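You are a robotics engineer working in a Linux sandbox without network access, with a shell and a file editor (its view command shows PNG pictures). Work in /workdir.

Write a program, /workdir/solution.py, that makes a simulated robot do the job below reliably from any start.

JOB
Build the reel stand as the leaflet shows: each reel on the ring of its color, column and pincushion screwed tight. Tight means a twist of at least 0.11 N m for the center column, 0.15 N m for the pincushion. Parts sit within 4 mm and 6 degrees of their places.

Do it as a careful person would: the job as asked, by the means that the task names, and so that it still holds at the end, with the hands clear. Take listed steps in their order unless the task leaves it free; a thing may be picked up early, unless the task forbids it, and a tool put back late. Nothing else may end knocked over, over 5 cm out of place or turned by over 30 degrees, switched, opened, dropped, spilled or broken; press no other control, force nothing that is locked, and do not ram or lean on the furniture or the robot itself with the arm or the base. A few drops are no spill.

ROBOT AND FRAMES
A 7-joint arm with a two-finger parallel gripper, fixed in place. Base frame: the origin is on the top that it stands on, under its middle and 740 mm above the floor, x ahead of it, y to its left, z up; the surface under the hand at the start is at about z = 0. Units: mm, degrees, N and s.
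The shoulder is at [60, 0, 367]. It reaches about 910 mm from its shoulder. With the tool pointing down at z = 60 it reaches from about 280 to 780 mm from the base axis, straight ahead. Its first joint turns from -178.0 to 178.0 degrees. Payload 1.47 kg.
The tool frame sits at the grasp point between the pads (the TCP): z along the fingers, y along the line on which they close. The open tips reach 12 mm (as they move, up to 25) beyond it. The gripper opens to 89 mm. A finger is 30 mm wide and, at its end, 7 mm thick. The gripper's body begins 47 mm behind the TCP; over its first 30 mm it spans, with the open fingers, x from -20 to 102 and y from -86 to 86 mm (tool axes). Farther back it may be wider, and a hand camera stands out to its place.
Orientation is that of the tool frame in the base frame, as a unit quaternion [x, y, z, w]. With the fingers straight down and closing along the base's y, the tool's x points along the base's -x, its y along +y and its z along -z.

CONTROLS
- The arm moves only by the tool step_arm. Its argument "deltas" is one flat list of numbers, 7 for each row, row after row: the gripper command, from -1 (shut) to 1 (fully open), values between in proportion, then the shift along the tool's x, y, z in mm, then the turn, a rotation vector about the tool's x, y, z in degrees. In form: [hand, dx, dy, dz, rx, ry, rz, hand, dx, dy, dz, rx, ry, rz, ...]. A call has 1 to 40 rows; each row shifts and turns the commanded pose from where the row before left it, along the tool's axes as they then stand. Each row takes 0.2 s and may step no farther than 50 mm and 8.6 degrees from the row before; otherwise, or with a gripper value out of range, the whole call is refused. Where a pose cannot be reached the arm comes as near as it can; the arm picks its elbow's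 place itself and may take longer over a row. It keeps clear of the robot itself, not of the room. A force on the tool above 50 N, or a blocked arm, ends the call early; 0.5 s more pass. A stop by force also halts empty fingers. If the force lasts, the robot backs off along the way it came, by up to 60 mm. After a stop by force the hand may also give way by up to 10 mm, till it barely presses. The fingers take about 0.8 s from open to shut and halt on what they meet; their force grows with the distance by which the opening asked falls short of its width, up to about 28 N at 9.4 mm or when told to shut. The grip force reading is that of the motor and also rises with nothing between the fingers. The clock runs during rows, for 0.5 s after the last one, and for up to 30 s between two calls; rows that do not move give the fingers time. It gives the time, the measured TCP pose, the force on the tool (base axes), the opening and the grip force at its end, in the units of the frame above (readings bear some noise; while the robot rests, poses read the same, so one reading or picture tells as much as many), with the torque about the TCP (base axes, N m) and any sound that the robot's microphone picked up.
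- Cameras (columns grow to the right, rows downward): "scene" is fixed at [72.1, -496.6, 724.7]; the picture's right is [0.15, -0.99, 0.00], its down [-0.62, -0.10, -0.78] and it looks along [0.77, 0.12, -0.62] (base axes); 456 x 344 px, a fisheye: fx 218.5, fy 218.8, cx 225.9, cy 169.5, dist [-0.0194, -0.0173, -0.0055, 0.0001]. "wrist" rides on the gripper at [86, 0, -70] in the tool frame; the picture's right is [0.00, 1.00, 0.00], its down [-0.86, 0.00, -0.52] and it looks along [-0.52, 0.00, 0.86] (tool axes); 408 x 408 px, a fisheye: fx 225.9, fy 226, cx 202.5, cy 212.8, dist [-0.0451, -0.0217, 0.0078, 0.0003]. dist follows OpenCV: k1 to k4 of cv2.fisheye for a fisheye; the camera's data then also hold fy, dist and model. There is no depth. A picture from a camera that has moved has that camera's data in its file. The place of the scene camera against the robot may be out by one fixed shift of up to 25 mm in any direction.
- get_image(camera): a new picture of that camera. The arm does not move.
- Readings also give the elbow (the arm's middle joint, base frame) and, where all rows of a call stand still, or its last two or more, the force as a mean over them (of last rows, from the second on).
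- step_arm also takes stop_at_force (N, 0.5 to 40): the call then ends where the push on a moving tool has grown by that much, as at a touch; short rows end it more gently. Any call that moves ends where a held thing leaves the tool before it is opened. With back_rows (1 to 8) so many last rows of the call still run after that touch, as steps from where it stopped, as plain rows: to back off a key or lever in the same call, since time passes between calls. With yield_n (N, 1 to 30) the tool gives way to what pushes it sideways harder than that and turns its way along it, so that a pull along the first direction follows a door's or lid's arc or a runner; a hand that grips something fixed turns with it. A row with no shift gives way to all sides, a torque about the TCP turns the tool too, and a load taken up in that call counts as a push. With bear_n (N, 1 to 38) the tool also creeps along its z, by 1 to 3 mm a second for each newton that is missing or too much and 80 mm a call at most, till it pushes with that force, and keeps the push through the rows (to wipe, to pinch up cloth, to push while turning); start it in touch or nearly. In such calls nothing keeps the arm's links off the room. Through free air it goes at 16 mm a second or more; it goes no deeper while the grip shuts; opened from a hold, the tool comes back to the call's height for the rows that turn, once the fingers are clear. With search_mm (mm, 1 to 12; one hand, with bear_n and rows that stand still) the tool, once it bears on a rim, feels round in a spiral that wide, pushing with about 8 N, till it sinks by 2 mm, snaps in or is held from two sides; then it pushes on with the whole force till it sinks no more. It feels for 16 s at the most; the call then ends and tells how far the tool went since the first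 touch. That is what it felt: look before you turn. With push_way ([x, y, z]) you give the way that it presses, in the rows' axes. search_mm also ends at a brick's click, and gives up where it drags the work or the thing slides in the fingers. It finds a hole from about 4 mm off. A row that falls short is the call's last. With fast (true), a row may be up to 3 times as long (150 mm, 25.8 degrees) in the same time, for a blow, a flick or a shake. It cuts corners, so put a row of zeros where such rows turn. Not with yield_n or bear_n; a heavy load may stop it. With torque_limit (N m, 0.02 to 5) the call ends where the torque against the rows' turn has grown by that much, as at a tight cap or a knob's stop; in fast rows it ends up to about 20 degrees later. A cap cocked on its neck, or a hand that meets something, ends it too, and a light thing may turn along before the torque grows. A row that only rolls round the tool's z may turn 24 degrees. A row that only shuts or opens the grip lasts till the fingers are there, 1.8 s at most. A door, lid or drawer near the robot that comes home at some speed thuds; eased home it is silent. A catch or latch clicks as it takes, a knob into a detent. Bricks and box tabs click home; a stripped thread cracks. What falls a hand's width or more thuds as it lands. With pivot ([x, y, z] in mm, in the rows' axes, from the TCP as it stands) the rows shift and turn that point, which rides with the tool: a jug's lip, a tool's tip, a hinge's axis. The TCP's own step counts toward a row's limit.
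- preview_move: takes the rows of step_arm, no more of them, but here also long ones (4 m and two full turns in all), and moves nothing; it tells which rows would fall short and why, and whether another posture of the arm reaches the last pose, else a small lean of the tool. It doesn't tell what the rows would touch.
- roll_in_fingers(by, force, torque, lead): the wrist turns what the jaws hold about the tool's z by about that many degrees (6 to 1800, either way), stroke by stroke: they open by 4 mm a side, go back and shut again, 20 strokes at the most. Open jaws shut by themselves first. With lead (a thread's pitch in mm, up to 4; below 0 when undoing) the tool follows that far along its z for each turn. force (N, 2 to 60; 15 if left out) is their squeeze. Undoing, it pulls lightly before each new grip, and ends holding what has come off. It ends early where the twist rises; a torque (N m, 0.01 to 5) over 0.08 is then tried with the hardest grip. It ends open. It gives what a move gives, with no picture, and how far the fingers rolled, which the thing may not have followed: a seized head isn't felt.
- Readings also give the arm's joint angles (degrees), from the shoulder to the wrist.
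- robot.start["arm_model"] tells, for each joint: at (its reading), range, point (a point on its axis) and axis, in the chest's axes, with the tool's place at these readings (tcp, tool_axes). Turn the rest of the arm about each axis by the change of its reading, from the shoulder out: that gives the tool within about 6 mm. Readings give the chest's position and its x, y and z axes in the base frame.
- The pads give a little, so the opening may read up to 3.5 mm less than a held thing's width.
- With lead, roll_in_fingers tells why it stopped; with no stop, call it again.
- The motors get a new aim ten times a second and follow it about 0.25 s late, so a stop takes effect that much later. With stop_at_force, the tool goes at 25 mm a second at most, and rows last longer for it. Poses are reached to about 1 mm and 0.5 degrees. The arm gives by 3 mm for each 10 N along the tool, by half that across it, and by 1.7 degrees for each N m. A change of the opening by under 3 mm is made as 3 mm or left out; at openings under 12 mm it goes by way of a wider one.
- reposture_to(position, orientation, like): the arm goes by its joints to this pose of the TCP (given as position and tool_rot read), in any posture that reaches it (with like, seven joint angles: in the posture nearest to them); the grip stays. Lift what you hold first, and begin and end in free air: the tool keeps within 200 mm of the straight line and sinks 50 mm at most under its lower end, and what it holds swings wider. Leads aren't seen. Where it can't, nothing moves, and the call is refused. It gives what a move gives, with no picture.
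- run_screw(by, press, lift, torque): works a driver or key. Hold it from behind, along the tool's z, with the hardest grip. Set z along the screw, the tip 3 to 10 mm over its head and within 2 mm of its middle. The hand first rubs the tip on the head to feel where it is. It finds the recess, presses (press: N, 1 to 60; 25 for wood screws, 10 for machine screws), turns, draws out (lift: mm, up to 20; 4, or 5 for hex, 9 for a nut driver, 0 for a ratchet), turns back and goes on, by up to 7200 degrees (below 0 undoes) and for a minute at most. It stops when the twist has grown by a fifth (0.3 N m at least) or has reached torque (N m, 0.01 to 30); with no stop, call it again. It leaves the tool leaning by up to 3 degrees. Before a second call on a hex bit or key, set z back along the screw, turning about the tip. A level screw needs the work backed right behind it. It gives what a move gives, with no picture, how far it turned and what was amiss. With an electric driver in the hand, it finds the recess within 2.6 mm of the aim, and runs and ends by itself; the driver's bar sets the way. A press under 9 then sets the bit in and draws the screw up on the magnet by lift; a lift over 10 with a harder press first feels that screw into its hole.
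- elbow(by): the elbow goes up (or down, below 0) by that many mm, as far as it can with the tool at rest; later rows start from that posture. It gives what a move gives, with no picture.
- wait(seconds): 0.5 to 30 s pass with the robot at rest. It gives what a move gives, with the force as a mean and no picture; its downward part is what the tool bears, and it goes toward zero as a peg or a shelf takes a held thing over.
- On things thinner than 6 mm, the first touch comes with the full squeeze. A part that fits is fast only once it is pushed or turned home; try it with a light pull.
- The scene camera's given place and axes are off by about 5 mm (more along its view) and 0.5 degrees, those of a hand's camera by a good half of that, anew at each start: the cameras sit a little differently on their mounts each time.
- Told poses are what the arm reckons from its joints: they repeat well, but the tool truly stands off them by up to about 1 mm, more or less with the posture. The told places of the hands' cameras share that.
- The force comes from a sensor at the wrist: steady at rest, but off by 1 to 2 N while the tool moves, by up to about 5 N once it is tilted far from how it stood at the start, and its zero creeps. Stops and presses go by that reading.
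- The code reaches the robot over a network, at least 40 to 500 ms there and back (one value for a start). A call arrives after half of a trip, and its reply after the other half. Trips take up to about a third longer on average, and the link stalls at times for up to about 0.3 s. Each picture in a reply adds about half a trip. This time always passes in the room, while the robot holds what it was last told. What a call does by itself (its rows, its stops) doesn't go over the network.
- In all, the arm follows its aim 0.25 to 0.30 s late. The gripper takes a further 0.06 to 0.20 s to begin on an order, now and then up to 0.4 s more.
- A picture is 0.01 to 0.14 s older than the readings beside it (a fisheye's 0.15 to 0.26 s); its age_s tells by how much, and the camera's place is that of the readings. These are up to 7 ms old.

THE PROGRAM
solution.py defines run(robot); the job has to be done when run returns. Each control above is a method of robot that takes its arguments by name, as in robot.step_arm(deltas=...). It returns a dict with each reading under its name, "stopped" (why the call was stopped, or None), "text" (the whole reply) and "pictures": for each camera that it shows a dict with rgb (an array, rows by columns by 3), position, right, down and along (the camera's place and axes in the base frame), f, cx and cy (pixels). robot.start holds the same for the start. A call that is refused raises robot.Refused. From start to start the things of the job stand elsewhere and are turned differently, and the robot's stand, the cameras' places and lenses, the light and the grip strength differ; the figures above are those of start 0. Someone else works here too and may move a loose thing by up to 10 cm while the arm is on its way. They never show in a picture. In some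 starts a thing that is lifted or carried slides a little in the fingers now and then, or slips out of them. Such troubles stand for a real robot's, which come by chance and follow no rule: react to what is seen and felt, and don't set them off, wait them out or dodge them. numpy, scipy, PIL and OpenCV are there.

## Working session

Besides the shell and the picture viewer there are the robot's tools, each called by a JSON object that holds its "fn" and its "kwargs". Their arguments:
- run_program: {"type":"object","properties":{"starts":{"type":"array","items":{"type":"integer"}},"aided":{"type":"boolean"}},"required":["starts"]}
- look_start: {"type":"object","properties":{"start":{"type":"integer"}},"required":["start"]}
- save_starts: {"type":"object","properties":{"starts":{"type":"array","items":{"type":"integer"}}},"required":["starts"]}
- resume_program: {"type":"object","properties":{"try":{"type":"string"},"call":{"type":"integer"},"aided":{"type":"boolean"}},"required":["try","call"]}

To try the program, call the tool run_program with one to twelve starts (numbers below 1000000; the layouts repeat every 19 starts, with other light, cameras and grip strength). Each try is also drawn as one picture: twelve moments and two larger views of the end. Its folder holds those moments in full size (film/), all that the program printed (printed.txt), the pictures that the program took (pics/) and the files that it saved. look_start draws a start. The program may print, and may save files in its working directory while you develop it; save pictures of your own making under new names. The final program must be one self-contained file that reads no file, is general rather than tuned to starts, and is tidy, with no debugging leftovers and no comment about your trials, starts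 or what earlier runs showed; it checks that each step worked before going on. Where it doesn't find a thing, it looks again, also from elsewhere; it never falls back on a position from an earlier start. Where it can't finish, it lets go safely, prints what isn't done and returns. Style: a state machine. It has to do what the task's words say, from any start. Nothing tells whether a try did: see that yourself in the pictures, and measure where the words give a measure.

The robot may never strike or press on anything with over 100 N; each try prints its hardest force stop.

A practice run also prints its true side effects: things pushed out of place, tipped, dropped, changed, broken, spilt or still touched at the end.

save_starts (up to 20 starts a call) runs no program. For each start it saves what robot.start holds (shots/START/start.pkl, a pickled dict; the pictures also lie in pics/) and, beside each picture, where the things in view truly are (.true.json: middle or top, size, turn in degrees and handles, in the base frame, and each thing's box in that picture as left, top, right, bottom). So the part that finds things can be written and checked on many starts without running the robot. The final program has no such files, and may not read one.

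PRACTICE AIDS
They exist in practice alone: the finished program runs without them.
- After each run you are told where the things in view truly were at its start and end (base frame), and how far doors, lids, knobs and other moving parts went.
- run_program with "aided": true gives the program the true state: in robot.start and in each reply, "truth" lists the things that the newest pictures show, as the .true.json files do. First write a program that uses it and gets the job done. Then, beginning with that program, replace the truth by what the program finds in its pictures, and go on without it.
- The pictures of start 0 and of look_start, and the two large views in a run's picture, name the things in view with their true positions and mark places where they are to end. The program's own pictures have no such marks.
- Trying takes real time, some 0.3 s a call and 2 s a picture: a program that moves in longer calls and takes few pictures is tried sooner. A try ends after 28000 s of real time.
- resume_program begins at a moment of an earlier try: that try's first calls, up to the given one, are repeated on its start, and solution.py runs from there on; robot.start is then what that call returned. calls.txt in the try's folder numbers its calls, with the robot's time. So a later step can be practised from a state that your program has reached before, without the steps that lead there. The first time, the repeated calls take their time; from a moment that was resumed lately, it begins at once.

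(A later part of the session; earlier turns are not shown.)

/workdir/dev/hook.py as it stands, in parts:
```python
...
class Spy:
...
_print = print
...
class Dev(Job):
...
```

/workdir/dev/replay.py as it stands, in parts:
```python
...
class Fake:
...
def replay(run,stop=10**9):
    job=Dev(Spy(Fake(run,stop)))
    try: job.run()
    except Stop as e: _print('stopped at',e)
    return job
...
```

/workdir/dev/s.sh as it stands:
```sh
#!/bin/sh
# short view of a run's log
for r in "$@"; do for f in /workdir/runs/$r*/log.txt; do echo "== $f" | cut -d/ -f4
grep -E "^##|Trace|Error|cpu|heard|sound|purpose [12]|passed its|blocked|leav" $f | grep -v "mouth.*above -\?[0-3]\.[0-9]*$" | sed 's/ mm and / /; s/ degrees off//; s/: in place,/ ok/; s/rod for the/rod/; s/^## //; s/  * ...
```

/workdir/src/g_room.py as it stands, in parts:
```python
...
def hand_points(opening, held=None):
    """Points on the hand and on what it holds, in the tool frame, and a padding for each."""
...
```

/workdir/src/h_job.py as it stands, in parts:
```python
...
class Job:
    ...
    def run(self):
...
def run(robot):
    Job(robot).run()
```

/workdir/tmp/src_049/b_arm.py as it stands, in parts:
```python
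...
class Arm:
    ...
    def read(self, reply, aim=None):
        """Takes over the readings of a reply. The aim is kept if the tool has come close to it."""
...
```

{"fn": "run_program", "kwargs": {"starts": [109,110,111,112,113,114,115,116,117,118,119,125], "aided": true}}

```text
start 109: the program ran to its end; ended at 2128 s after 1133 calls; force stops 0; side effects: none; picture: runs/049_start109/film.png
truly, at the start (base frame, mm): brass rod middle [280.0, 510.0, 52.0], turned 90.0 degrees; cotton reel middle [174.0, 466.0, 31.0], turned -152.0 degrees; brass rod middle [280.0, 460.0, 52.0], turned 90.0 degrees; cotton reel middle [241.0, 390.0, 31.0], turned -136.0 degrees; brass rod middle [280.0, 410.0, 52.0], turned 90.0 degrees; cotton reel middle [215.0, 584.0, 17.0], turned -173.0 degrees; top plate middle [250.0, -55.0, 26.0], turned -90.0 degrees; thimble middle [178.0, -5.0, 19.0], turned 90.0 degrees; center column middle [373.0, -11.0, 13.0], turned 144.0 degrees; pincushion middle [357.0, 86.0, 28.0], turned 11.0 degrees; reel board middle [240.0, 460.0, 16.0], turned -90.0 degrees; grey cardigan middle [194.0, 759.0, 28.0], its own corners (two of the hem, then the upper outer ends) [[203.0, 833.0, 3.0], [265.0, 680.0, 3.0], [193.0, 704.0, 5.0], [138.0, 761.0, 2.0]], the middle of its top edge [252.0, 786.0, 2.0], 16% lying open; stand foot middle [230.0, 230.0, 21.0], turned -90.0 degrees
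truly, at the end (base frame, mm): cotton reel middle [209.0, 265.0, 49.0], turned -33.0 degrees; cotton reel middle [271.0, 232.0, 49.0], turned -146.0 degrees; brass rod middle [271.0, 232.0, 54.0], turned 134.0 degrees; cotton reel middle [211.0, 194.0, 49.0], turned -111.0 degrees; top plate middle [231.0, 231.0, 95.0], turned 30.0 degrees; thimble middle [165.0, 231.0, 37.0], turned 80.0 degrees; center column middle [230.0, 230.0, 71.0], turned 152.0 degrees; pincushion middle [230.0, 230.0, 127.0], turned 147.0 degrees; stand foot middle [230.0, 230.0, 21.0], turned -90.0 degrees; top parts board middle [250.0, -10.0, 9.0], turned -90.0 degrees; stand leaflet middle [505.0, -8.0, 133.0], turned -94.0 degrees; reel board middle [240.0, 460.0, 16.0], turned -90.0 degrees
The reel stand is built.

start 110: the program ran to its end; ended at 2029 s after 1034 calls; force stops 0; side effects: none; picture: runs/049_start110/film.png
truly, at the start (base frame, mm): brass rod middle [330.0, 560.0, 52.0], turned 90.0 degrees; cotton reel middle [182.0, 650.0, 23.0], turned 127.0 degrees; brass rod middle [330.0, 510.0, 52.0], turned 90.0 degrees; cotton reel middle [345.0, 380.0, 17.0], turned 18.0 degrees; brass rod middle [330.0, 460.0, 52.0], turned 90.0 degrees; cotton reel middle [196.0, 491.0, 27.0], turned 125.0 degrees; top plate middle [288.0, -4.0, 26.0], turned -93.0 degrees; thimble middle [219.0, 50.0, 19.0], turned 87.0 degrees; center column middle [307.0, 180.0, 15.0], turned -68.0 degrees; pincushion middle [250.0, 113.0, 31.0], turned 87.0 degrees; reel board middle [290.0, 510.0, 16.0], turned -90.0 degrees; stand foot middle [280.0, 280.0, 21.0], turned -90.0 degrees; small neck band middle [450.0, 598.0, 2.0], its own corners [[415.0, 518.0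, 1.0], [481.0, 518.0, 1.0], [484.0, 519.0, 2.0], [417.0, 518.0, 3.0]], 56% lying open
truly, at the end (base frame, mm): cotton reel middle [258.0, 315.0, 49.0], turned 36.0 degrees; cotton reel middle [260.0, 243.0, 49.0], turned 45.0 degrees; top plate middle [279.0, 280.0, 95.0], turned 29.0 degrees; thimble middle [215.0, 280.0, 37.0], turned -145.0 degrees; pincushion middle [280.0, 280.0, 127.0], turned 22.0 degrees; stand foot middle [280.0, 280.0, 21.0], turned -90.0 degrees; top parts board middle [291.0, 41.0, 9.0], turned -93.0 degrees; reel board middle [289.0, 509.0, 16.0], turned -90.0 degrees; stand leaflet middle [539.0, 42.0, 133.0], turned -83.0 degrees
The reel stand is built.

start 111: the program ran to its end; ended at 2025 s after 938 calls; force stops 0; side effects: none; picture: runs/049_start111/film.png
truly, at the start (base frame, mm): cotton reel middle [232.0, 499.0, 31.0], turned 123.0 degrees; brass rod middle [330.0, 510.0, 52.0], turned 90.0 degrees; cotton reel middle [210.0, 386.0, 17.0], turned 172.0 degrees; brass rod middle [330.0, 460.0, 52.0], turned 90.0 degrees; cotton reel middle [257.0, 640.0, 23.0], turned 167.0 degrees; top plate middle [293.0, -3.0, 26.0], turned -88.0 degrees; thimble middle [219.0, 45.0, 19.0], turned 92.0 degrees; center column middle [377.0, -7.0, 21.0], turned -148.0 degrees; pincushion middle [245.0, 111.0, 31.0], turned 92.0 degrees; stand foot middle [280.0, 280.0, 21.0], turned -90.0 degrees; reel board middle [290.0, 510.0, 16.0], turned -90.0 degrees
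truly, at the end (base frame, mm): brass rod middle [260.0, 244.0, 54.0], turned 31.0 degrees; cotton reel middle [258.0, 315.0, 49.0], turned -98.0 degrees; cotton reel middle [260.0, 244.0, 49.0], turned 57.0 degrees; top plate middle [279.0, 278.0, 95.0], turned -90.0 degrees; thimble middle [214.0, 281.0, 37.0], turned -145.0 degrees; pincushion middle [279.0, 279.0, 127.0], turned 99.0 degrees; stand foot middle [279.0, 279.0, 21.0], turned -90.0 degrees; top parts board middle [292.0, 42.0, 9.0], turned -88.0 degrees; reel board middle [290.0, 510.0, 16.0], turned -90.0 degrees; stand leaflet middle [567.0, 49.0, 133.0], turned -91.0 degrees
The reel stand is built.

start 112: the program ran to its end; ended at 1731 s after 858 calls; force stops 0; side effects: none; picture: runs/049_start112/film.png
truly, at the start (base frame, mm): brass rod middle [637.0, 141.0, 52.0], turned 36.0 degrees; cotton reel middle [541.0, 191.0, 31.0], turned 71.0 degrees; brass rod middle [597.0, 111.0, 52.0], turned 36.0 degrees; cotton reel middle [691.0, 173.0, 27.0], turned 65.0 degrees; brass rod middle [557.0, 82.0, 52.0], turned 36.0 degrees; cotton reel middle [530.0, 266.0, 23.0], turned 151.0 degrees; top plate middle [196.0, -206.0, 26.0], turned -145.0 degrees; thimble middle [196.0, -118.0, 19.0], turned 35.0 degrees; center column middle [294.0, -239.0, 21.0], turned 30.0 degrees; pincushion middle [264.0, -103.0, 31.0], turned 35.0 degrees; reel board middle [573.0, 144.0, 16.0], turned -144.0 degrees; grey cardigan middle [745.0, 399.0, 28.0], its own corners (two of the hem, then the upper outer ends) [[803.0, 445.0, 3.0], [739.0, 293.0, 3.0], [706.0, 361.0, 5.0], [706.0, 440.0, 2.0]], the middle of its top edge [805.0, 377.0, 2.0], 16% lying open; stand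 foot middle [396.0, 0.0, 21.0], turned -135.0 degrees
truly, at the end (base frame, mm): cotton reel middle [405.0, 39.0, 49.0], turned -147.0 degrees; cotton reel middle [356.0, -13.0, 49.0], turned 66.0 degrees; top plate middle [396.0, 0.0, 95.0], turned -15.0 degrees; thimble middle [349.0, 44.0, 37.0], turned 173.0 degrees; center column middle [396.0, -1.0, 71.0], turned -85.0 degrees; pincushion middle [396.0, -1.0, 127.0], turned 58.0 degrees; stand foot middle [396.0, -1.0, 21.0], turned -135.0 degrees; reel board middle [573.0, 144.0, 16.0], turned -144.0 degrees; top parts board middle [233.0, -180.0, 9.0], turned -145.0 degrees; stand leaflet middle [397.0, -378.0, 133.0], turned -132.0 degrees; small neck band middle [741.0, 104.0, 2.0], its own corners [[660.0, 73.0, 1.0], [706.0, 25.0, 1.0], [709.0, 24.0, 2.0], [661.0, 71.0, 3.0]], 56% lying open
The reel stand is built.

start 113: the program ran to its end; ended at 1889 s after 883 calls; force stops 0; side effects: none; picture: runs/049_start113/film.png
truly, at the start (base frame, mm): brass rod middle [678.0, -332.0, 52.0], turned 6.0 degrees; cotton reel middle [621.0, -226.0, 31.0], turned -75.0 degrees; brass rod middle [629.0, -337.0, 52.0], turned 6.0 degrees; cotton reel middle [511.0, -336.0, 23.0], turned -88.0 degrees; brass rod middle [579.0, -342.0, 52.0], turned 6.0 degrees; cotton reel middle [708.0, -278.0, 31.0], turned -140.0 degrees; top plate middle [94.0, -315.0, 26.0], turned -176.0 degrees; thimble middle [139.0, -240.0, 19.0], turned 4.0 degrees; center column middle [183.0, -367.0, 21.0], turned 4.0 degrees; pincushion middle [206.0, -263.0, 31.0], turned 4.0 degrees; stand foot middle [380.0, -280.0, 21.0], turned 180.0 degrees; top parts board middle [139.0, -312.0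, 9.0], turned -176.0 degrees; stand leaflet middle [113.0, -554.0, 133.0], turned -177.0 degrees; reel board middle [625.0, -297.0, 16.0], turned -174.0 degrees
truly, at the end (base frame, mm): brass rod middle [342.0, -259.0, 54.0], turned 70.0 degrees; cotton reel middle [414.0, -257.0, 49.0], turned 54.0 degrees; brass rod middle [414.0, -257.0, 54.0], turned 166.0 degrees; cotton reel middle [342.0, -260.0, 49.0], turned -54.0 degrees; top plate middle [379.0, -279.0, 95.0], turned 180.0 degrees; thimble middle [378.0, -214.0, 37.0], turned 152.0 degrees; center column middle [379.0, -279.0, 71.0], turned 12.0 degrees; pincushion middle [379.0, -279.0, 127.0], turned -24.0 degrees; stand foot middle [379.0, -279.0, 21.0], turned 180.0 degrees; reel board middle [625.0, -297.0, 16.0], turned -174.0 degrees; top parts board middle [139.0, -312.0, 9.0], turned -176.0 degrees; small neck band middle [697.0, -450.0, 2.0], its own corners [[618.0, -415.0, 1.0], [617.0, -481.0, 1.0], [618.0, -484.0, 2.0], [618.0, -418.0, 3.0]], 56% lying open
The reel stand is built.

start 114: the program ran to its end; ended at 1595 s after 786 calls; force stops 0; side effects: none; picture: runs/049_start114/film.png
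truly, at the start (base frame, mm): brass rod middle [332.0, -134.0, 52.0], turned 91.0 degrees; cotton reel middle [260.0, -130.0, 31.0], turned 16.0 degrees; brass rod middle [333.0, -184.0, 52.0], turned 91.0 degrees; cotton reel middle [267.0, -272.0, 31.0], turned -14.0 degrees; cotton reel middle [166.0, -140.0, 23.0], turned 74.0 degrees; top plate middle [287.0, -709.0, 26.0], turned -95.0 degrees; thimble middle [220.0, -653.0, 19.0], turned 85.0 degrees; center column middle [405.0, -541.0, 13.0], turned 12.0 degrees; pincushion middle [253.0, -590.0, 31.0], turned 85.0 degrees; stand foot middle [280.0, -420.0, 21.0], turned -90.0 degrees; top parts board middle [291.0, -664.0, 9.0], turned -95.0 degrees
truly, at the end (base frame, mm): cotton reel middle [258.0, -385.0, 49.0], turned -29.0 degrees; brass rod middle [258.0, -384.0, 54.0], turned 17.0 degrees; cotton reel middle [320.0, -419.0, 49.0], turned 117.0 degrees; cotton reel middle [260.0, -456.0, 49.0], turned 2.0 degrees; top plate middle [280.0, -420.0, 95.0], turned -90.0 degrees; thimble middle [214.0, -419.0, 37.0], turned -36.0 degrees; center column middle [280.0, -420.0, 71.0], turned -10.0 degrees; pincushion middle [280.0, -420.0, 127.0], turned 95.0 degrees; stand foot middle [280.0, -420.0, 21.0], turned -90.0 degrees; reel board middle [293.0, -185.0, 16.0], turned -89.0 degrees; stand leaflet middle [522.0, -605.0, 133.0], turned -92.0 degrees; small neck band middle [450.0, -103.0, 2.0], its own corners [[415.0, -182.0, 1.0], [481.0, -183.0, 1.0], [484.0, -182.0, 2.0], [418.0, -182.0, 3.0]], 56% lying open; top parts board middle [291.0, -664.0, 9.0], turned -95.0 degrees
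The reel stand is built.

start 115: the program ran to its end; ended at 1511 s after 745 calls; force stops 0; side effects: none; picture: runs/049_start115/film.png
truly, at the start (base frame, mm): brass rod middle [700.0, 233.0, 52.0], turned 45.0 degrees; cotton reel middle [641.0, 364.0, 23.0], turned 175.0 degrees; brass rod middle [665.0, 198.0, 52.0], turned 45.0 degrees; cotton reel middle [755.0, 211.0, 23.0], turned -109.0 degrees; brass rod middle [629.0, 162.0, 52.0], turned 45.0 degrees; cotton reel middle [708.0, 319.0, 27.0], turned 179.0 degrees; top plate middle [280.0, -124.0, 26.0], turned -126.0 degrees; thimble middle [251.0, -41.0, 19.0], turned 54.0 degrees; center column middle [363.0, -216.0, 13.0], turned 138.0 degrees; pincushion middle [311.0, -4.0, 31.0], turned 54.0 degrees; stand leaflet middle [466.0, -309.0, 133.0], turned -136.0 degrees; top parts board middle [307.0, -87.0, 9.0], turned -126.0 degrees; stand foot middle [467.0, 71.0, 21.0], turned -135.0 degrees
truly, at the end (base frame, mm): cotton reel middle [477.0, 110.0, 49.0], turned 118.0 degrees; brass rod middle [477.0, 110.0, 54.0], turned -151.0 degrees; cotton reel middle [494.0, 42.0, 49.0], turned 64.0 degrees; cotton reel middle [425.0, 60.0, 49.0], turned 154.0 degrees; top plate middle [465.0, 70.0, 95.0], turned -135.0 degrees; thimble middle [420.0, 116.0, 37.0], turned 151.0 degrees; center column middle [466.0, 70.0, 71.0], turned -139.0 degrees; pincushion middle [466.0, 70.0, 127.0], turned 22.0 degrees; stand foot middle [466.0, 70.0, 21.0], turned -135.0 degrees; reel board middle [636.0, 226.0, 16.0], turned -135.0 degrees; top parts board middle [307.0, -87.0, 9.0], turned -126.0 degrees; small neck band middle [812.0, 175.0, 2.0], its own corners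 [[731.0, 143.0, 1.0], [777.0, 96.0, 1.0], [780.0, 95.0, 2.0], [732.0, 141.0, 3.0]], 56% lying open
The reel stand is built.

start 116: the program ran to its end; ended at 1824 s after 956 calls; force stops 0; side effects: none; picture: runs/049_start116/film.png
truly, at the start (base frame, mm): brass rod middle [523.0, 127.0, 52.0], turned 45.0 degrees; cotton reel middle [513.0, 246.0, 23.0], turned 37.0 degrees; brass rod middle [488.0, 92.0, 52.0], turned 45.0 degrees; cotton reel middle [318.0, 102.0, 23.0], turned 134.0 degrees; brass rod middle [453.0, 56.0, 52.0], turned 45.0 degrees; cotton reel middle [572.0, 203.0, 23.0], turned 173.0 degrees; top plate middle [105.0, -245.0, 26.0], turned -132.0 degrees; thimble middle [86.0, -159.0, 19.0], turned 48.0 degrees; center column middle [241.0, -294.0, 13.0], turned 126.0 degrees; pincushion middle [150.0, -129.0, 31.0], turned 48.0 degrees; stand leaflet middle [307.0, -398.0, 133.0], turned -131.0 degrees; stand foot middle [290.0, -35.0, 21.0], turned -135.0 degrees; reel board middle [460.0, 120.0, 16.0], turned -135.0 degrees
truly, at the end (base frame, mm): cotton reel middle [300.0, 6.0, 49.0], turned 103.0 degrees; brass rod middle [300.0, 6.0, 54.0], turned 100.0 degrees; cotton reel middle [317.0, -62.0, 49.0], turned -11.0 degrees; cotton reel middle [249.0, -43.0, 49.0], turned 141.0 degrees; top plate middle [288.0, -34.0, 95.0], turned -135.0 degrees; thimble middle [243.0, 12.0, 37.0], turned -102.0 degrees; center column middle [288.0, -34.0, 71.0], turned -4.0 degrees; pincushion middle [288.0, -34.0, 127.0], turned 19.0 degrees; stand foot middle [288.0, -34.0, 21.0], turned -135.0 degrees; reel board middle [459.0, 120.0, 16.0], turned -135.0 degrees; top parts board middle [136.0,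 -211.0, 9.0], turned -132.0 degrees; small neck band middle [635.0, 69.0, 2.0], its own corners [[554.0, 37.0, 1.0], [600.0, -10.0, 1.0], [603.0, -11.0, 2.0], [555.0, 35.0, 3.0]], 56% lying open
The reel stand is built.

start 117: the program ran to its end; ended at 2139 s after 1087 calls; force stops 0; side effects: none; picture: runs/049_start117/film.png
truly, at the start (base frame, mm): brass rod middle [615.0, 187.0, 52.0], turned 41.0 degrees; cotton reel middle [460.0, 271.0, 23.0], turned 23.0 degrees; brass rod middle [578.0, 154.0, 52.0], turned 41.0 degrees; cotton reel middle [508.0, 155.0, 31.0], turned -27.0 degrees; brass rod middle [540.0, 121.0, 52.0], turned 41.0 degrees; cotton reel middle [506.0, 337.0, 23.0], turned 56.0 degrees; top plate middle [173.0, -180.0, 26.0], turned -135.0 degrees; thimble middle [158.0, -94.0, 19.0], turned 45.0 degrees; center column middle [321.0, -119.0, 21.0], turned 174.0 degrees; pincushion middle [223.0, -67.0, 31.0], turned 45.0 degrees; stand leaflet middle [432.0, -287.0, 133.0], turned -140.0 degrees; stand foot middle [361.0, 35.0, 21.0], turned -135.0 degrees; top parts board middle [205.0, -149.0, 9.0], turned -135.0 degrees; reel board middle [551.0, 184.0, 16.0], turned -139.0 degrees; small neck band middle [705.0, 139.0, 2.0], its own corners [[625.0, 108.0, 1.0], [671.0, 61.0, 1.0], [673.0, 60.0, 2.0], [626.0, 106.0, 3.0]], 56% lying open
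truly, at the end (base frame, mm): cotton reel middle [370.0, 77.0, 49.0], turned 158.0 degrees; cotton reel middle [389.0, 8.0, 49.0], turned 168.0 degrees; cotton reel middle [320.0, 26.0, 49.0], turned -44.0 degrees; top plate middle [360.0, 37.0, 95.0], turned -14.0 degrees; thimble middle [314.0, 82.0, 37.0], turned 170.0 degrees; pincushion middle [360.0, 36.0, 127.0], turned -29.0 degrees; stand foot middle [360.0, 36.0, 21.0], turned -135.0 degrees; reel board middle [551.0, 184.0, 16.0], turned -139.0 degrees; top parts board middle [205.0, -149.0, 9.0], turned -135.0 degrees; stand leaflet middle [432.0, -287.0, 133.0], turned -140.0 degrees; small neck band middle [705.0, 139.0, 2.0], its own corners [[625.0, 108.0, 1.0], [671.0, 61.0, 1.0], [673.0, 60.0, 2.0], [626.0, 106.0, 3.0]], 56% lying open
The reel stand is built.

start 118: the program ran to its end; ended at 1567 s after 735 calls; force stops 0; side effects: none; picture: runs/049_start118/film.png
truly, at the start (base frame, mm): brass rod middle [618.0, -338.0, 52.0], turned -1.0 degrees; cotton reel middle [601.0, -181.0, 23.0], turned 60.0 degrees; brass rod middle [568.0, -337.0, 52.0], turned -1.0 degrees; cotton reel middle [456.0, -268.0, 23.0], turned -23.0 degrees; brass rod middle [518.0, -337.0, 52.0], turned -1.0 degrees; cotton reel middle [693.0, -283.0, 17.0], turned 98.0 degrees; top plate middle [56.0, -296.0, 26.0], turned -178.0 degrees; thimble middle [104.0, -223.0, 19.0], turned 2.0 degrees; center column middle [158.0, -410.0, 13.0], turned -63.0 degrees; pincushion middle [170.0, -248.0, 31.0], turned 2.0 degrees; stand leaflet middle [125.0, -539.0, 133.0], turned -180.0 degrees; top parts board middle [101.0, -295.0, 9.0], turned -178.0 degrees; stand foot middle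 [330.0, -280.0, 21.0], turned 180.0 degrees; orange shorts middle [-195.0, -225.0, 42.0], its own corners (two of the hem, then the upper outer ends) [[-167.0, -177.0, 1.0], [-251.0, -211.0, 1.0], [-219.0, -263.0, 4.0], [-170.0, -262.0, 1.0]], the middle of its top edge [-175.0, -299.0, 2.0], 19% lying open
truly, at the end (base frame, mm): cotton reel middle [365.0, -258.0, 49.0], turned -170.0 degrees; cotton reel middle [293.0, -260.0, 49.0], turned -92.0 degrees; top plate middle [330.0, -280.0, 95.0], turned -59.0 degrees; thimble middle [329.0, -214.0, 37.0], turned 105.0 degrees; pincushion middle [330.0, -279.0, 127.0], turned -31.0 degrees; stand foot middle [330.0, -279.0, 21.0], turned 180.0 degrees; top parts board middle [101.0, -295.0, 9.0], turned -178.0 degrees; stand leaflet middle [125.0, -539.0, 133.0], turned -180.0 degrees; reel board middle [568.0, -297.0, 16.0], turned 179.0 degrees
The reel stand is built.

start 119: the program did not end by itself; ended at 77 s after 60 calls; force stops 0; side effects: none; picture: runs/049_start119/film.png
truly, at the start (base frame, mm): brass rod middle [559.0, 92.0, 52.0], turned 45.0 degrees; cotton reel middle [418.0, 141.0, 27.0], turned 162.0 degrees; brass rod middle [523.0, 56.0, 52.0], turned 45.0 degrees; cotton reel middle [625.0, 46.0, 19.0], turned -127.0 degrees; brass rod middle [488.0, 21.0, 52.0], turned 45.0 degrees; cotton reel middle [585.0, 188.0, 23.0], turned 85.0 degrees; top plate middle [138.0, -286.0, 26.0], turned -135.0 degrees; thimble middle [122.0, -200.0, 19.0], turned 45.0 degrees; center column middle [231.0, -381.0, 13.0], turned -70.0 degrees; pincushion middle [187.0, -173.0, 31.0], turned 45.0 degrees; stand foot middle [325.0, -71.0, 21.0], turned -135.0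 degrees; stand leaflet middle [340.0, -437.0, 133.0], turned -135.0 degrees; top parts board middle [170.0, -255.0, 9.0], turned -135.0 degrees; reel board middle [495.0, 85.0, 16.0], turned -135.0 degrees
truly, at the end (base frame, mm): brass rod middle [559.0, 92.0, 52.0], turned 45.0 degrees; cotton reel middle [418.0, 141.0, 27.0], turned 162.0 degrees; brass rod middle [523.0, 56.0, 52.0], turned 45.0 degrees; cotton reel middle [625.0, 46.0, 19.0], turned -127.0 degrees; brass rod middle [488.0, 21.0, 52.0], turned 45.0 degrees; cotton reel middle [585.0, 188.0, 23.0], turned 85.0 degrees; top plate middle [138.0, -286.0, 26.0], turned -135.0 degrees; thimble middle [122.0, -200.0, 19.0], turned 45.0 degrees; center column middle [231.0, -381.0, 13.0], turned -70.0 degrees; pincushion middle [187.0, -173.0, 31.0], turned 45.0 degrees; reel board middle [495.0, 85.0, 16.0], turned -135.0 degrees; small neck band middle [671.0, 33.0, 2.0], its own corners [[590.0, 2.0, 1.0], [636.0, -46.0, 1.0], [639.0, -47.0, 2.0], [591.0, -1.0, 3.0]], 56% lying open; stand foot middle [325.0, -71.0, 21.0], turned -135.0 degrees; grey cardigan middle [674.0, 328.0, 28.0], its own corners (two of the hem, then the upper outer ends) [[733.0, 375.0, 3.0], [668.0, 222.0, 3.0], [635.0, 290.0, 5.0], [636.0, 369.0, 2.0]], the middle of its top edge [735.0, 307.0, 2.0], 16% lying open

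start 125: the program ran to its end; ended at 2267 s after 1166 calls; force stops 0; side effects: none; picture: runs/049_start125/film.png
truly, at the start (base frame, mm): brass rod middle [594.0, 198.0, 52.0], turned 45.0 degrees; cotton reel middle [511.0, 185.0, 31.0], turned 62.0 degrees; brass rod middle [559.0, 162.0, 52.0], turned 45.0 degrees; cotton reel middle [681.0, 168.0, 19.0], turned -108.0 degrees; brass rod middle [523.0, 127.0, 52.0], turned 45.0 degrees; cotton reel middle [469.0, 266.0, 26.0], turned 178.0 degrees; top plate middle [180.0, -173.0, 26.0], turned -127.0 degrees; thimble middle [153.0, -89.0, 19.0], turned 53.0 degrees; center column middle [215.0, -265.0, 21.0], turned 172.0 degrees; pincushion middle [214.0, -54.0, 31.0], turned 53.0 degrees; stand leaflet middle [364.0, -331.0, 133.0], turned -137.0 degrees; top parts board middle [207.0, -137.0, 9.0], turned -127.0 degrees; stand foot middle [361.0, 35.0, 21.0], turned -135.0 degrees
truly, at the end (base frame, mm): cotton reel middle [370.0, 76.0, 49.0], turned -176.0 degrees; cotton reel middle [321.0, 24.0, 49.0], turned 82.0 degrees; top plate middle [360.0, 37.0, 95.0], turned -136.0 degrees; thimble middle [315.0, 82.0, 37.0], turned 166.0 degrees; pincushion middle [360.0, 36.0, 127.0], turned 78.0 degrees; stand foot middle [360.0, 36.0, 21.0], turned -135.0 degrees; reel board middle [530.0, 191.0, 16.0], turned -135.0 degrees; top parts board middle [207.0, -137.0, 9.0], turned -127.0 degrees; stand leaflet middle [364.0, -331.0, 133.0], turned -137.0 degrees; small neck band middle [709.0, 142.0, 2.0], its own corners [[626.0, 117.0, 1.0], [668.0, 66.0, 1.0], [671.0, 65.0, 2.0], [627.0, 115.0, 3.0]], 57% lying open
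The reel stand is built.
```

```bash
cd /workdir; ls -la --time-style=full-iso runs/049_start119 runs/049_start118/printed.txt runs/049_start125/printed.txt| cut -c24-; cat runs/049_start119/printed.txt | tail; tail -12 runs/049_start119/calls.txt; ls -l --time-style=full-iso runs/049_start119/pics | tail -3 | cut -c24-; dev/s.sh 049 | sed 's/P \([12]\) \[[^]]*\]/P\1/g; s/rod [a-z]* reel ok[ 0-9.]*;//g; s/[a-z]* reel ok;//g'
```

```text
t   25 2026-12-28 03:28:00.861894306 +0000 runs/049_start118/printed.txt
t   25 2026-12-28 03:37:02.381917146 +0000 runs/049_start125/printed.txt



ent    4096 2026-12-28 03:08:08.221844002 +0000 .
ent    4096 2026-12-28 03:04:01.481833595 +0000 ..
ent    1252 1970-01-01 00:00:00.000000000 +0000 calls.txt
ent    4096 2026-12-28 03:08:07.585843975 +0000 film
ent 1279626 1970-01-01 00:00:00.000000000 +0000 film.png
ent    4096 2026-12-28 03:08:02.509843761 +0000 pics
ent       0 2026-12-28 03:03:25.204862244 +0000 printed.txt
ent  108411 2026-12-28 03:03:24.900535886 +0000 solution.py
49 61.6 s get_image
50 63.5 s reposture_to
51 65.0 s reposture_to
52 66.0 s step_arm
53 66.2 s get_image
54 69.0 s reposture_to
55 69.9 s step_arm
56 70.1 s get_image
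57 73.0 s reposture_to
58 75.4 s reposture_to
59 76.4 s step_arm
60 76.6 s get_image
t 217995 1970-01-01 00:00:00.000000000 +0000 068_wrist.png
t    274 1970-01-01 00:00:00.000000000 +0000 073_wrist.json
t 222152 1970-01-01 00:00:00.000000000 +0000 073_wrist.png
049_start109
P2;P1;BADFIT [-1 1 -2];centre column ok, 0.36 N m;P1;thimble: it has moved;P1;thimble: the stand has moved;thimble: not at its place;thimble ok;P1;top plate ok;P1;pincushion ok, 0.48 N m;The reel stand is built.;cpu 166;
049_start110
P2;SLID [ 3 -1 -1] left 4;P1;BADFIT [ 2 -2 0];BADFIT [-2 -1 -1];centre column ok, 0.32 N m;GAUGE [ 0. -0. -0.7];BADFIT [ 2 0 -2];P2;SLID [ 1 0 -2] left 3;SLID [ 0 2 -3] left 3;P2;SLID [ 1 -2 -2] left 2;SLID [ 1 -1 -1] left 2;2 green reel: no clear way for the arm;green reel: the arm finds no way there;SLID [ 2 -1 1] left 2;BADFIT [ 6 1 -6];red reel: it has moved;SLID [ 2 0 14] left 3;SLID [ 2 0 -1] left 3;SLID [ 3 0 -2] left 3;SLID [ 2 -1 -1] left 2;thimble ok;P1;top plate ok;P1;pincushion ok, 0.51 N m;The reel stand is built.;cpu 154;
049_start111
P2;P1;centre column ok, 0.36 N m;P2;green reel: it has moved;P1;thimble ok;P1;top plate ok;P1;pincushion ok, 0.41 N m;The reel stand is built.;cpu 135;
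049_start112
P2;P1;centre column ok, 0.36 N m;thimble ok;top plate ok;P1;pincushion ok, 0.47 N m;The reel stand is built.;cpu 117;
049_start113
P2;P1;heard: thud;centre column: the arm was stopped (the held thing left the tool; the commanded pose is no;P2;P1;centre column ok, 0.36 N m;green reel: it has moved;BADFIT [ 0 0 -3];SLID [ 0 1 -3] left 4;thimble ok;top plate ok;pincushion ok, 0.31 N m;The reel stand is built.;cpu 124;
049_start114
P1;BADFIT [ 2 0 -2];centre column ok, 0.34 N m;heard: thud;red reel: the arm was stopped (the held thing left the tool; the commanded pose is now the;thimble ok;P1;top plate ok;pincushion ok, 0.49 N m;The reel stand is built.;cpu 116;
049_start115
P2;P1;centre column ok, 0.32 N m;BADFIT [-1 1 -5];thimble ok;top plate ok;pincushion ok, 0.28 N m;The reel stand is built.;cpu 109;
049_start116
P2;P1;centre column ok, 0.36 N m;P1;P1;P1;thimble ok;top plate ok;P1;pincushion ok, 0.29 N m;The reel stand is built.;cpu 136;
049_start117
P2;P1;SLID [-3 -1 -1] left 3;SLID [-1 1 -2] left 3;centre column ok, 0.35 N m;SLID [ 1 -1 -2] left 2;SLID [-4 0 13] left 1;thimble: it has moved;thimble ok;P1;heard: thud;top plate: the arm was stopped (the held thing left the tool; the commanded pose is now th;top plate ok;P1;pincushion ok, 0.30 N m;The reel stand is built.;cpu 197;
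049_start118
P1;centre column ok, 0.36 N m;P2;BADFIT [-3 0 -4];thimble ok;top plate ok;pincushion ok, 0.38 N m;The reel stand is built.;cpu 114;
049_start125
P2;P1;centre column: it slipped out of the fingers;P1;centre column ok, 0.37 N m;heard: thud;rod red reel: the arm was stopped (the held thing left the tool; the commanded pose is now;GAUGE [ 0. -0. 4.6];2 SLID [ 0 0 -5] left 5;SLID [ 1 0 -5] left 6;SLID [ 3 -1 -5] left 5;SLID [ 3 0 -3] left 4;SLID [ 2 0 -4] left 3;GAUGE [ 0. -0. 3.6];SLID [ 2 0 -5] left 4;SLID [ 3 0 -5] left 6;SLID [ 3 1 -5] left 4;SLID [ 3 0 -3] left 4;SLID [ 3 -1 -3] left 4;SLID [ 3 0 -3] left 4;P2;P1;green reel: the arm was stopped (the held thing left the tool; the commanded pose is now t;P2;P1;thimble ok;P1;top plate ok;P1;pincushion ok, 0.43 N m;The reel stand is built.;cpu 177;
```

```bash
cd /workdir; free -m; for f in memory.max memory.peak memory.events; do echo $f; cat /sys/fs/cgroup/$f 2>/dev/null; done; cat /sys/fs/cgroup/memory/memory.{limit_in_bytes,max_usage_in_bytes,oom_control} 2>/dev/null; dmesg 2>/dev/null | tail -5; df -h /workdir /tmp | cat; du -sh runs tmp shots; ps aux --sort=-rss | head -5 | cut -c1-150
```

```text
               total        used        free      shared  buff/cache   available
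Mem:            3984         371        3075          13         782        3613
Swap:              0           0           0
memory.max
memory.peak
memory.events
9223372036854771712
4012453888
oom_kill_disable 0
under_oom 0
oom_kill 0
Filesystem      Size  Used Avail Use% Mounted on
/dev/vda        252G  9.4G   72G  12% /
/dev/vda        252G  9.4G   72G  12% /
7.4G	runs
632M	tmp
42M	shots
USER       PID %CPU %MEM    VSZ   RSS TTY      STAT START   TIME COMMAND
root         1  0.7  0.3  67904 15156 ?        S<Ll Dec27   5:25 /process_api --firecracker-init --addr 0.0.0.0:2024 --max-ws-buffer-size 32768 --bloc
agent     3648  0.0  0.1   7112  4236 ?        R    03:38   0:00 ps aux --sort=-rss
agent      445  0.0  0.0   6004  3488 ?        Ss   Dec27   0:01 bash /dev/fd/3
```

```bash
cd /workdir; cat > tmp/t75.py <<'E'
exec(open('/workdir/dev/replay.py').read())
import tracemalloc,collections,functools
PK=collections.defaultdict(int); stack=[]
def wrap(owner,name,label):
    f=getattr(owner,name) if not isinstance(owner,dict) else owner[name]
    def g(*a,**k):
        cur,pk=tracemalloc.get_traced_memory()
        for s in stack: s[1]=max(s[1],pk)
        tracemalloc.reset_peak(); stack.append([cur,cur])
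        try: return f(*a,**k)
        finally:
            pk=tracemalloc.get_traced_memory()[1]
            for s in stack: s[1]=max(s[1],pk)
            c,p=stack.pop(); PK[label]=max(PK[label],(p-c)>>20); PK['TOTAL']=max(PK['TOTAL'],(p-B[0])>>20)
    if isinstance(owner,dict): owner[name]=g
    else: setattr(owner,name,g)
for n in 'grasps hand_clearance postures vantage route placings presses tug berths way_out'.split(): wrap(Room,n,n)
for n in 'seeds search seat_in_fingers find_leaflet calibrate table_hue fit amid_three'.split(): wrap(globals(),n,n)
wrap(View,'__init__','View'); wrap(View,'cut_out','cut_out'); wrap(Ground,'__init__','Ground')
f=Fake(sys.argv[1],int(sys.argv[2])); job=Dev(Spy(f)); tracemalloc.start(); B=[0]
try: job.run()
except Stop as e: _print('stopped',e)
_print(dict(PK), len(hand_points(50)[0]))
E
export OMP_NUM_THREADS=1; python3 tmp/t75.py 049_start118 2000 > tmp/o1.txt & python3 tmp/t75.py 049_start110 600; wait; cat tmp/o1.txt; grep -n "\.rgb\|\.tones\|usable\|grain\|slope_" src/*.py | grep -v "^src/c_view" | cut -c1-170
```

```text
stopped 600 step_arm
{'table_hue': 4, 'TOTAL': 298, 'View': 33, 'seeds': 65, 'fit': 1, 'search': 2, 'find_leaflet': 7, 'postures': 2, 'vantage': 12, 'route': 17, 'calibrate': 1, 'cut_out': 25, 'amid_three': 61, 'Ground': 1, 'hand_clearance': 185, 'placings': 13, 'grasps': 241, 'way_out': 0, 'berths': 0, 'seat_in_fingers': 1} 1274
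The reel stand is built.
{'table_hue': 4, 'TOTAL': 298, 'View': 33, 'seeds': 65, 'fit': 1, 'search': 2, 'find_leaflet': 7, 'postures': 2, 'vantage': 12, 'route': 11, 'calibrate': 1, 'cut_out': 25, 'amid_three': 61, 'Ground': 1, 'hand_clearance': 182, 'placings': 13, 'grasps': 237, 'way_out': 0, 'berths': 0, 'seat_in_fingers': 2} 1274
src/f_find.py:11:        total, seen = total + sample(view.tones[tone], pixels), seen + sample(view.usable, pixels)
src/f_find.py:28:        grain = sample(view.soft_grain, pixels + np.tensordot(shifts, view.pixel_rates(points), (1, 1)))
src/f_find.py:29:        total, count = total + (grain * doubled).sum((1, 2)), count + len(pixels)
src/f_find.py:40:            tones.setdefault(tone, []).append(sample(view.tones[tone], pixels[:, expected == tone]))
src/h_job.py:173:        self.hue = table_hue([self.robot.start["pictures"]["wrist"]["rgb"], *(view.rgb for view in self.views)])
```

```bash
cd /workdir; wc -l src/*.py; cat src/a_head.py src/c_view.py
```

```text
   102 src/a_head.py
   155 src/b_arm.py
   139 src/c_view.py
   194 src/d_shape.py
    73 src/e_parts.py
   164 src/f_find.py
   406 src/g_room.py
   641 src/h_job.py
  1874 total
"""Builds the reel stand with a 7-joint arm and its wrist camera.

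The program is a state machine (class Job). Each round it looks at the stand, takes the first
step of the leaflet that is not done, finds and fetches that part, fits it, and checks the result.
Parts are found by fitting their outlines to pictures from several sides.
Units are mm, degrees, N and N m; the table top is z = 0.
"""
import cv2
import numpy as np
from scipy.optimize import least_squares
from scipy.spatial.transform import Rotation

UP = np.array([0.0, 0.0, 1.0])
CAMERA = np.array([86.0, 0.0, -70.0])       # wrist camera in the tool frame
CAMERA_FRAME = np.array([[0, 1, 0], [-0.857, 0, -0.515], [-0.515, 0, 0.857]]).T
SIGHT = np.array([-0.47, 0.0, 0.883])       # its clearest line of sight, tool frame
SHOULDER = np.array([60.0, 0.0, 367.0])
FOLDED = 176.0                              # the elbow is not bent further than this
OPEN = 88.8                                 # widest opening of the fingers
CRUISE = 105.0                              # hand and load travel above this height
HIGH = 285.0                                # above all that stands on the table


class Trouble(Exception):
    """A step did not work out and may be tried again."""


# ---------------------------------------------------------------- geometry

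def length(v):
    return np.linalg.norm(v, axis=-1)


def unit(v):
    v = np.asarray(v, float)
    return v / (length(v)[..., None] + 1e-12)


def heading(degrees):
    a = np.radians(degrees)
    return np.stack([np.cos(a), np.sin(a), 0 * a], -1)


def bearing(v):
    return np.degrees(np.arctan2(v[..., 1], v[..., 0]))


def angle(a, b):
    return np.degrees(np.arccos(np.clip((unit(a) * unit(b)).sum(-1), -1, 1)))


def turn(vector):
    """Rotation matrix of a rotation vector in degrees."""
    return Rotation.from_rotvec(vector, degrees=True).as_matrix()


def turn_between(a, b):
    """Rotation vector, in the axes of a, that takes frame a to frame b."""
    return Rotation.from_matrix(np.swapaxes(a, -1, -2) @ b).as_rotvec(degrees=True)


def tipped(axis):
    """The least rotation that takes the vertical to this axis."""
    return turn(unit(np.cross(UP, axis) + [1e-9, 0, 0]) * angle(UP, axis)[..., None])


def tool_frame(yaw, lean):
    """Fingers down with the camera toward yaw, then leaned so that the camera rises."""
    return turn(np.multiply.outer(yaw, UP)) @ np.diag([1.0, -1, -1]) @ turn(np.multiply.outer(lean, [0, 1.0, 0]))


def combos(*axes):
    """All combinations of the given values, one per row."""
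    return np.stack(np.meshgrid(*axes, indexing="ij"), -1).reshape(-1, len(axes)).astype(float)


def tip_reach(opening):
    """How far the finger tips reach beyond the TCP."""
    return np.sqrt(55.0 ** 2 - (35.5 - (OPEN - opening) / 2) ** 2) - 30.0


def hand_blocks(opening):
    """The hand as boxes in the tool frame: low and high corner of each, the fingers first."""
    half, tip = opening / 2, tip_reach(opening)
    blocks = []
    for side in (-1, 1):
        for x, inner, outer, back, front in ((15, half, half + 7, tip - 14, tip),
                                             (15, half, half + 12, tip - 39, tip - 14),
                                             (14, half + 1, half + 27, tip - 60, tip - 39),
                                             (19, 20, max(half + 42, 62), -90, tip - 60)):
            blocks.append(((-x, min(side * inner, side * outer), back), (x, max(side * inner, side * outer), front)))
    return np.array(blocks + [((-20, -50, -77), (20, 50, -47)), ((-38, -54, -190), (38, 54, -72)),
                              ((66, -20, -100), (104, 20, -58)), ((38, -9, -180), (96, 9, -100)),
                              ((-76, -24, -140), (-38, 24, -85))], float)


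def block_points(block, spacing):
    """Points on the faces of a box."""
    points = combos(*(np.linspace(a, b, int((b - a) / spacing) + 2) for a, b in block.T))
    return points[((points == block[0]) | (points == block[1])).any(1)]


# ---------------------------------------------------------------- pictures

RED, GREEN, BLUE, BRASS, BROWN, PALE, DARK, WHITE, TABLE, PAPER = range(1, 11)


def sample(image, pixels):
    """Values of an image at pixel positions of any array shape; zero outside it."""
    flat = pixels.reshape(-1, 2)
    padded = np.zeros((len(flat) // 1024 + 1, 1024, 2), np.float32)
    padded.reshape(-1, 2)[:len(flat)] = flat
    values = cv2.remap(image, padded, None, cv2.INTER_LINEAR)
    return values.reshape(-1, *image.shape[2:])[:len(flat)].reshape(pixels.shape[:-1] + image.shape[2:])


def blur(image, sigma):
    return cv2.GaussianBlur(image, (0, 0), sigma)


def ramp(value, zero, one):
    return np.clip((value - zero) / (one - zero), 0, 1)


def hues(rgb):
    """Red and blue against green, as logarithms."""
    logs = np.log(rgb + 4)
    return logs[..., ::2] - logs[..., 1:2]


def table_hue(images):
    """The hue that the table top has in this light: the commonest yellowish one among the bright pixels."""
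    pixels = np.vstack([blur(image[:len(image) * 2 // 3].astype(np.float32), 1.5).reshape(-1, 3) for image in images])
    bright = pixels[(pixels.sum(1) > np.median(pixels.sum(1))) & (pixels.max(1) < 250)]
    counts, reds, blues = np.histogram2d(*hues(bright).T, 40, [(-0.2, 0.6), (-0.7, 0.1)])
    i, j = np.unravel_index((blur(counts, 1.5) * np.exp(-7 * blues[1:])).argmax(), counts.shape)
    return np.array([reds[i:i + 2].mean(), blues[j:j + 2].mean()])


class View:
    """One picture of the wrist camera: its geometry, its colour tones and its edges."""

    def __init__(self, picture, opening, mount, hue):
        self.told = np.array(picture["position"], float)
        self.told_frame = Rotation.from_matrix(np.array([picture[k] for k in ("right", "down", "along")]).T).as_matrix()
        self.focal, self.middle = np.array([picture["f"], picture["fy"]]), np.array([picture["cx"], picture["cy"]])
        self.bend = [*picture["dist"][::-1], 1.0]
        self.rgb = picture["rgb"].astype(np.float32)
        self.remount(mount)
        self.usable = self.unblocked(opening, mount)
        smooth = blur(self.rgb, 0.8)
        grey = smooth.mean(2, keepdims=True)
        smooth, level = grey + 2 * (smooth - grey), blur(grey, 3)[..., None] + 12
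        self.slope_x, self.slope_y = (np.gradient(smooth, axis=k) / level for k in (1, 0))
        xx, yy, xy = (p.mean(2) for p in (self.slope_x ** 2, self.slope_y ** 2, self.slope_x * self.slope_y))
        self.grain = np.dstack([xx - yy, 2 * xy]) * (self.usable / (xx + yy + 0.035 ** 2))[..., None]
        self.soft_grain, self.tones = blur(self.grain, 1.0), self.find_tones(hue)

    def find_tones(self, hue):
        """How well each pixel matches each tone, with the table top, of about this hue, as the white balance."""
        rgb = blur(self.rgb, 0.6)
        (u, v), grey = np.moveaxis(hues(rgb) - hue, 2, 0).astype(np.float32), np.cbrt((rgb + 4).prod(2))
        table, blue = (np.hypot(u, v) < 0.1) & (self.usable > 0), np.log((rgb[..., 2] + 4) / 130)
        if table.sum() > 3000:
            u, v, blue = (layer - np.median(layer[table]) for layer in (u, v, blue))
        red, brass = ramp(u + v / 2, 0.26, 0.42), ramp(-u - v, 0.05, 0.25) * ramp(u, -0.1, 0)
        glare = ramp(self.rgb[..., 0], 238, 250) * ramp(v, 0.19, 0.15)
        off_white = np.hypot(u + 0.1, v - 0.2)
        paper = np.maximum(ramp(off_white, 0.15, 0.1), ramp(self.rgb[..., 2], 220, 235)) * ramp(blue, -0.12, 0)
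        tones = {RED: red, BRASS: brass, PAPER: paper,
                 GREEN: ramp(u, -0.1, -0.28) * ramp(v, 0.12, 0) * (1 - glare),
                 BLUE: ramp(v - u / 2, 0.34, 0.46),
                 BROWN: ramp(u, 0.01, 0.08) * (1 - red) * (1 - brass),
                 DARK: ramp(grey / blur(grey, 4), 0.8, 0.5),
                 PALE: np.maximum(ramp(np.hypot(u - 0.07, (v + 0.1) / 1.6), 0.17, 0.09), glare),
                 TABLE: np.maximum(ramp(np.hypot(u, v / 1.4), 0.12, 0.08), glare),
                 WHITE: ramp(off_white, 0.15, 0.08) * ramp(grey, 50, 85) * (1 - glare)}
        return {tone: (match * self.usable).astype(np.float32) for tone, match in tones.items()}

    def remount(self, mount):
        """Corrects the told pose by the camera's shift and turn on its mount."""
        self.eye, self.frame = self.told + self.told_frame @ mount[:3], self.told_frame @ turn(mount[3:])

    def offsets(self):
        """For each pixel, its offset from the middle of the picture in focal lengths."""
        return (np.dstack(np.indices(self.rgb.shape[:2])[::-1]) - self.middle) / self.focal

    def unblocked(self, opening, mount):
        """Where the picture shows neither the hand nor the rim of the lens."""
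        mask = (length(self.offsets()) < 1.02).astype(np.float32)
        for block in hand_blocks(opening)[:10]:
            rays = ((block_points(block, 10) - CAMERA) @ CAMERA_FRAME - mount[:3]) @ turn(mount[3:])
            cv2.fillConvexPoly(mask, cv2.convexHull(self.lens(rays).round().astype(np.int32)), 0.0)
        return cv2.erode(mask, np.ones((5, 5)), borderValue=0)

    def cut_out(self, screens):
        """Makes the view blind where it shows one of these boxes."""
        offsets, thetas = self.offsets(), np.linspace(0, 1.4, 50)
        theta = np.interp(length(offsets), thetas * np.polyval(self.bend, thetas ** 2), thetas)[..., None]
        far = self.eye + 1500 * np.dstack([unit(offsets) * np.sin(theta), np.cos(theta)]) @ self.frame.T
        hidden = np.any([screen.hides(far, self.eye) for screen in screens], 0)
        hidden = cv2.dilate(hidden.astype(np.uint8), np.ones((3, 3)))
        for layer in (self.usable, self.grain, self.soft_grain, *self.tones.values()):
            layer[hidden > 0] = 0
        return self

    def pixels(self, points):
        return self.lens((points - self.eye) @ self.frame)

    def lens(self, rays):
        """The pixels of rays that are given in the camera's axes."""
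        off = np.hypot(rays[..., 0], rays[..., 1]) + 1e-9
        theta = np.minimum(np.arctan2(off, rays[..., 2]), 1.4)
        return rays[..., :2] * (theta * np.polyval(self.bend, theta ** 2) / off)[..., None] * self.focal + self.middle

    def shows(self, points):
        return sample(self.usable, self.pixels(points)) > 0.9

    def trace(self, points, tangents):
        """Pixels of points on a curve, and the curve's normals in the picture."""
        pixels = self.pixels(points)
        return pixels, unit(self.pixels(points + 0.1 * tangents) - pixels)[..., ::-1] * [1, -1]

    def pixel_rates(self, points):
        """How the pixels of these points move for a step along x, y and z."""
        return self.pixels(points[..., None, :] + 0.5 * np.eye(3)) - self.pixels(points[..., None, :] - 0.5 * np.eye(3))

    def nearest_edges(self, pixels, normals, reach):
        """Offsets along the normals to the edges near these pixels, and a weight for each."""
        steps = np.arange(-reach - 2, reach + 2.1, 0.5)
        spots = pixels[:, None] + steps[:, None] * normals[:, None]
        sx, sy, nx, ny = sample(self.slope_x, spots), sample(self.slope_y, spots), *normals.T[:, :, None, None]
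        across, along = length(sx * nx + sy * ny), length(sx * ny - sy * nx)
        strength = np.maximum(across - 0.7 * along, 0) * sample(self.usable, spots)
        crest = (across >= np.roll(across, 1, 1)) & (across >= np.roll(across, -1, 1)) & (abs(steps) <= reach)
        best = (crest * np.sqrt(strength) * np.exp(-(steps / reach) ** 2)).argmax(1)[:, None]
        peak = np.take_along_axis(strength * crest, best, 1)
        hump = np.maximum(strength - 0.6 * peak, 0) * (abs(steps - steps[best]) < 1.6) + 1e-9
        return (hump * steps).sum(1) / hump.sum(1), peak[:, 0] ** 2 / (peak[:, 0] ** 2 + 0.07 ** 2)
```

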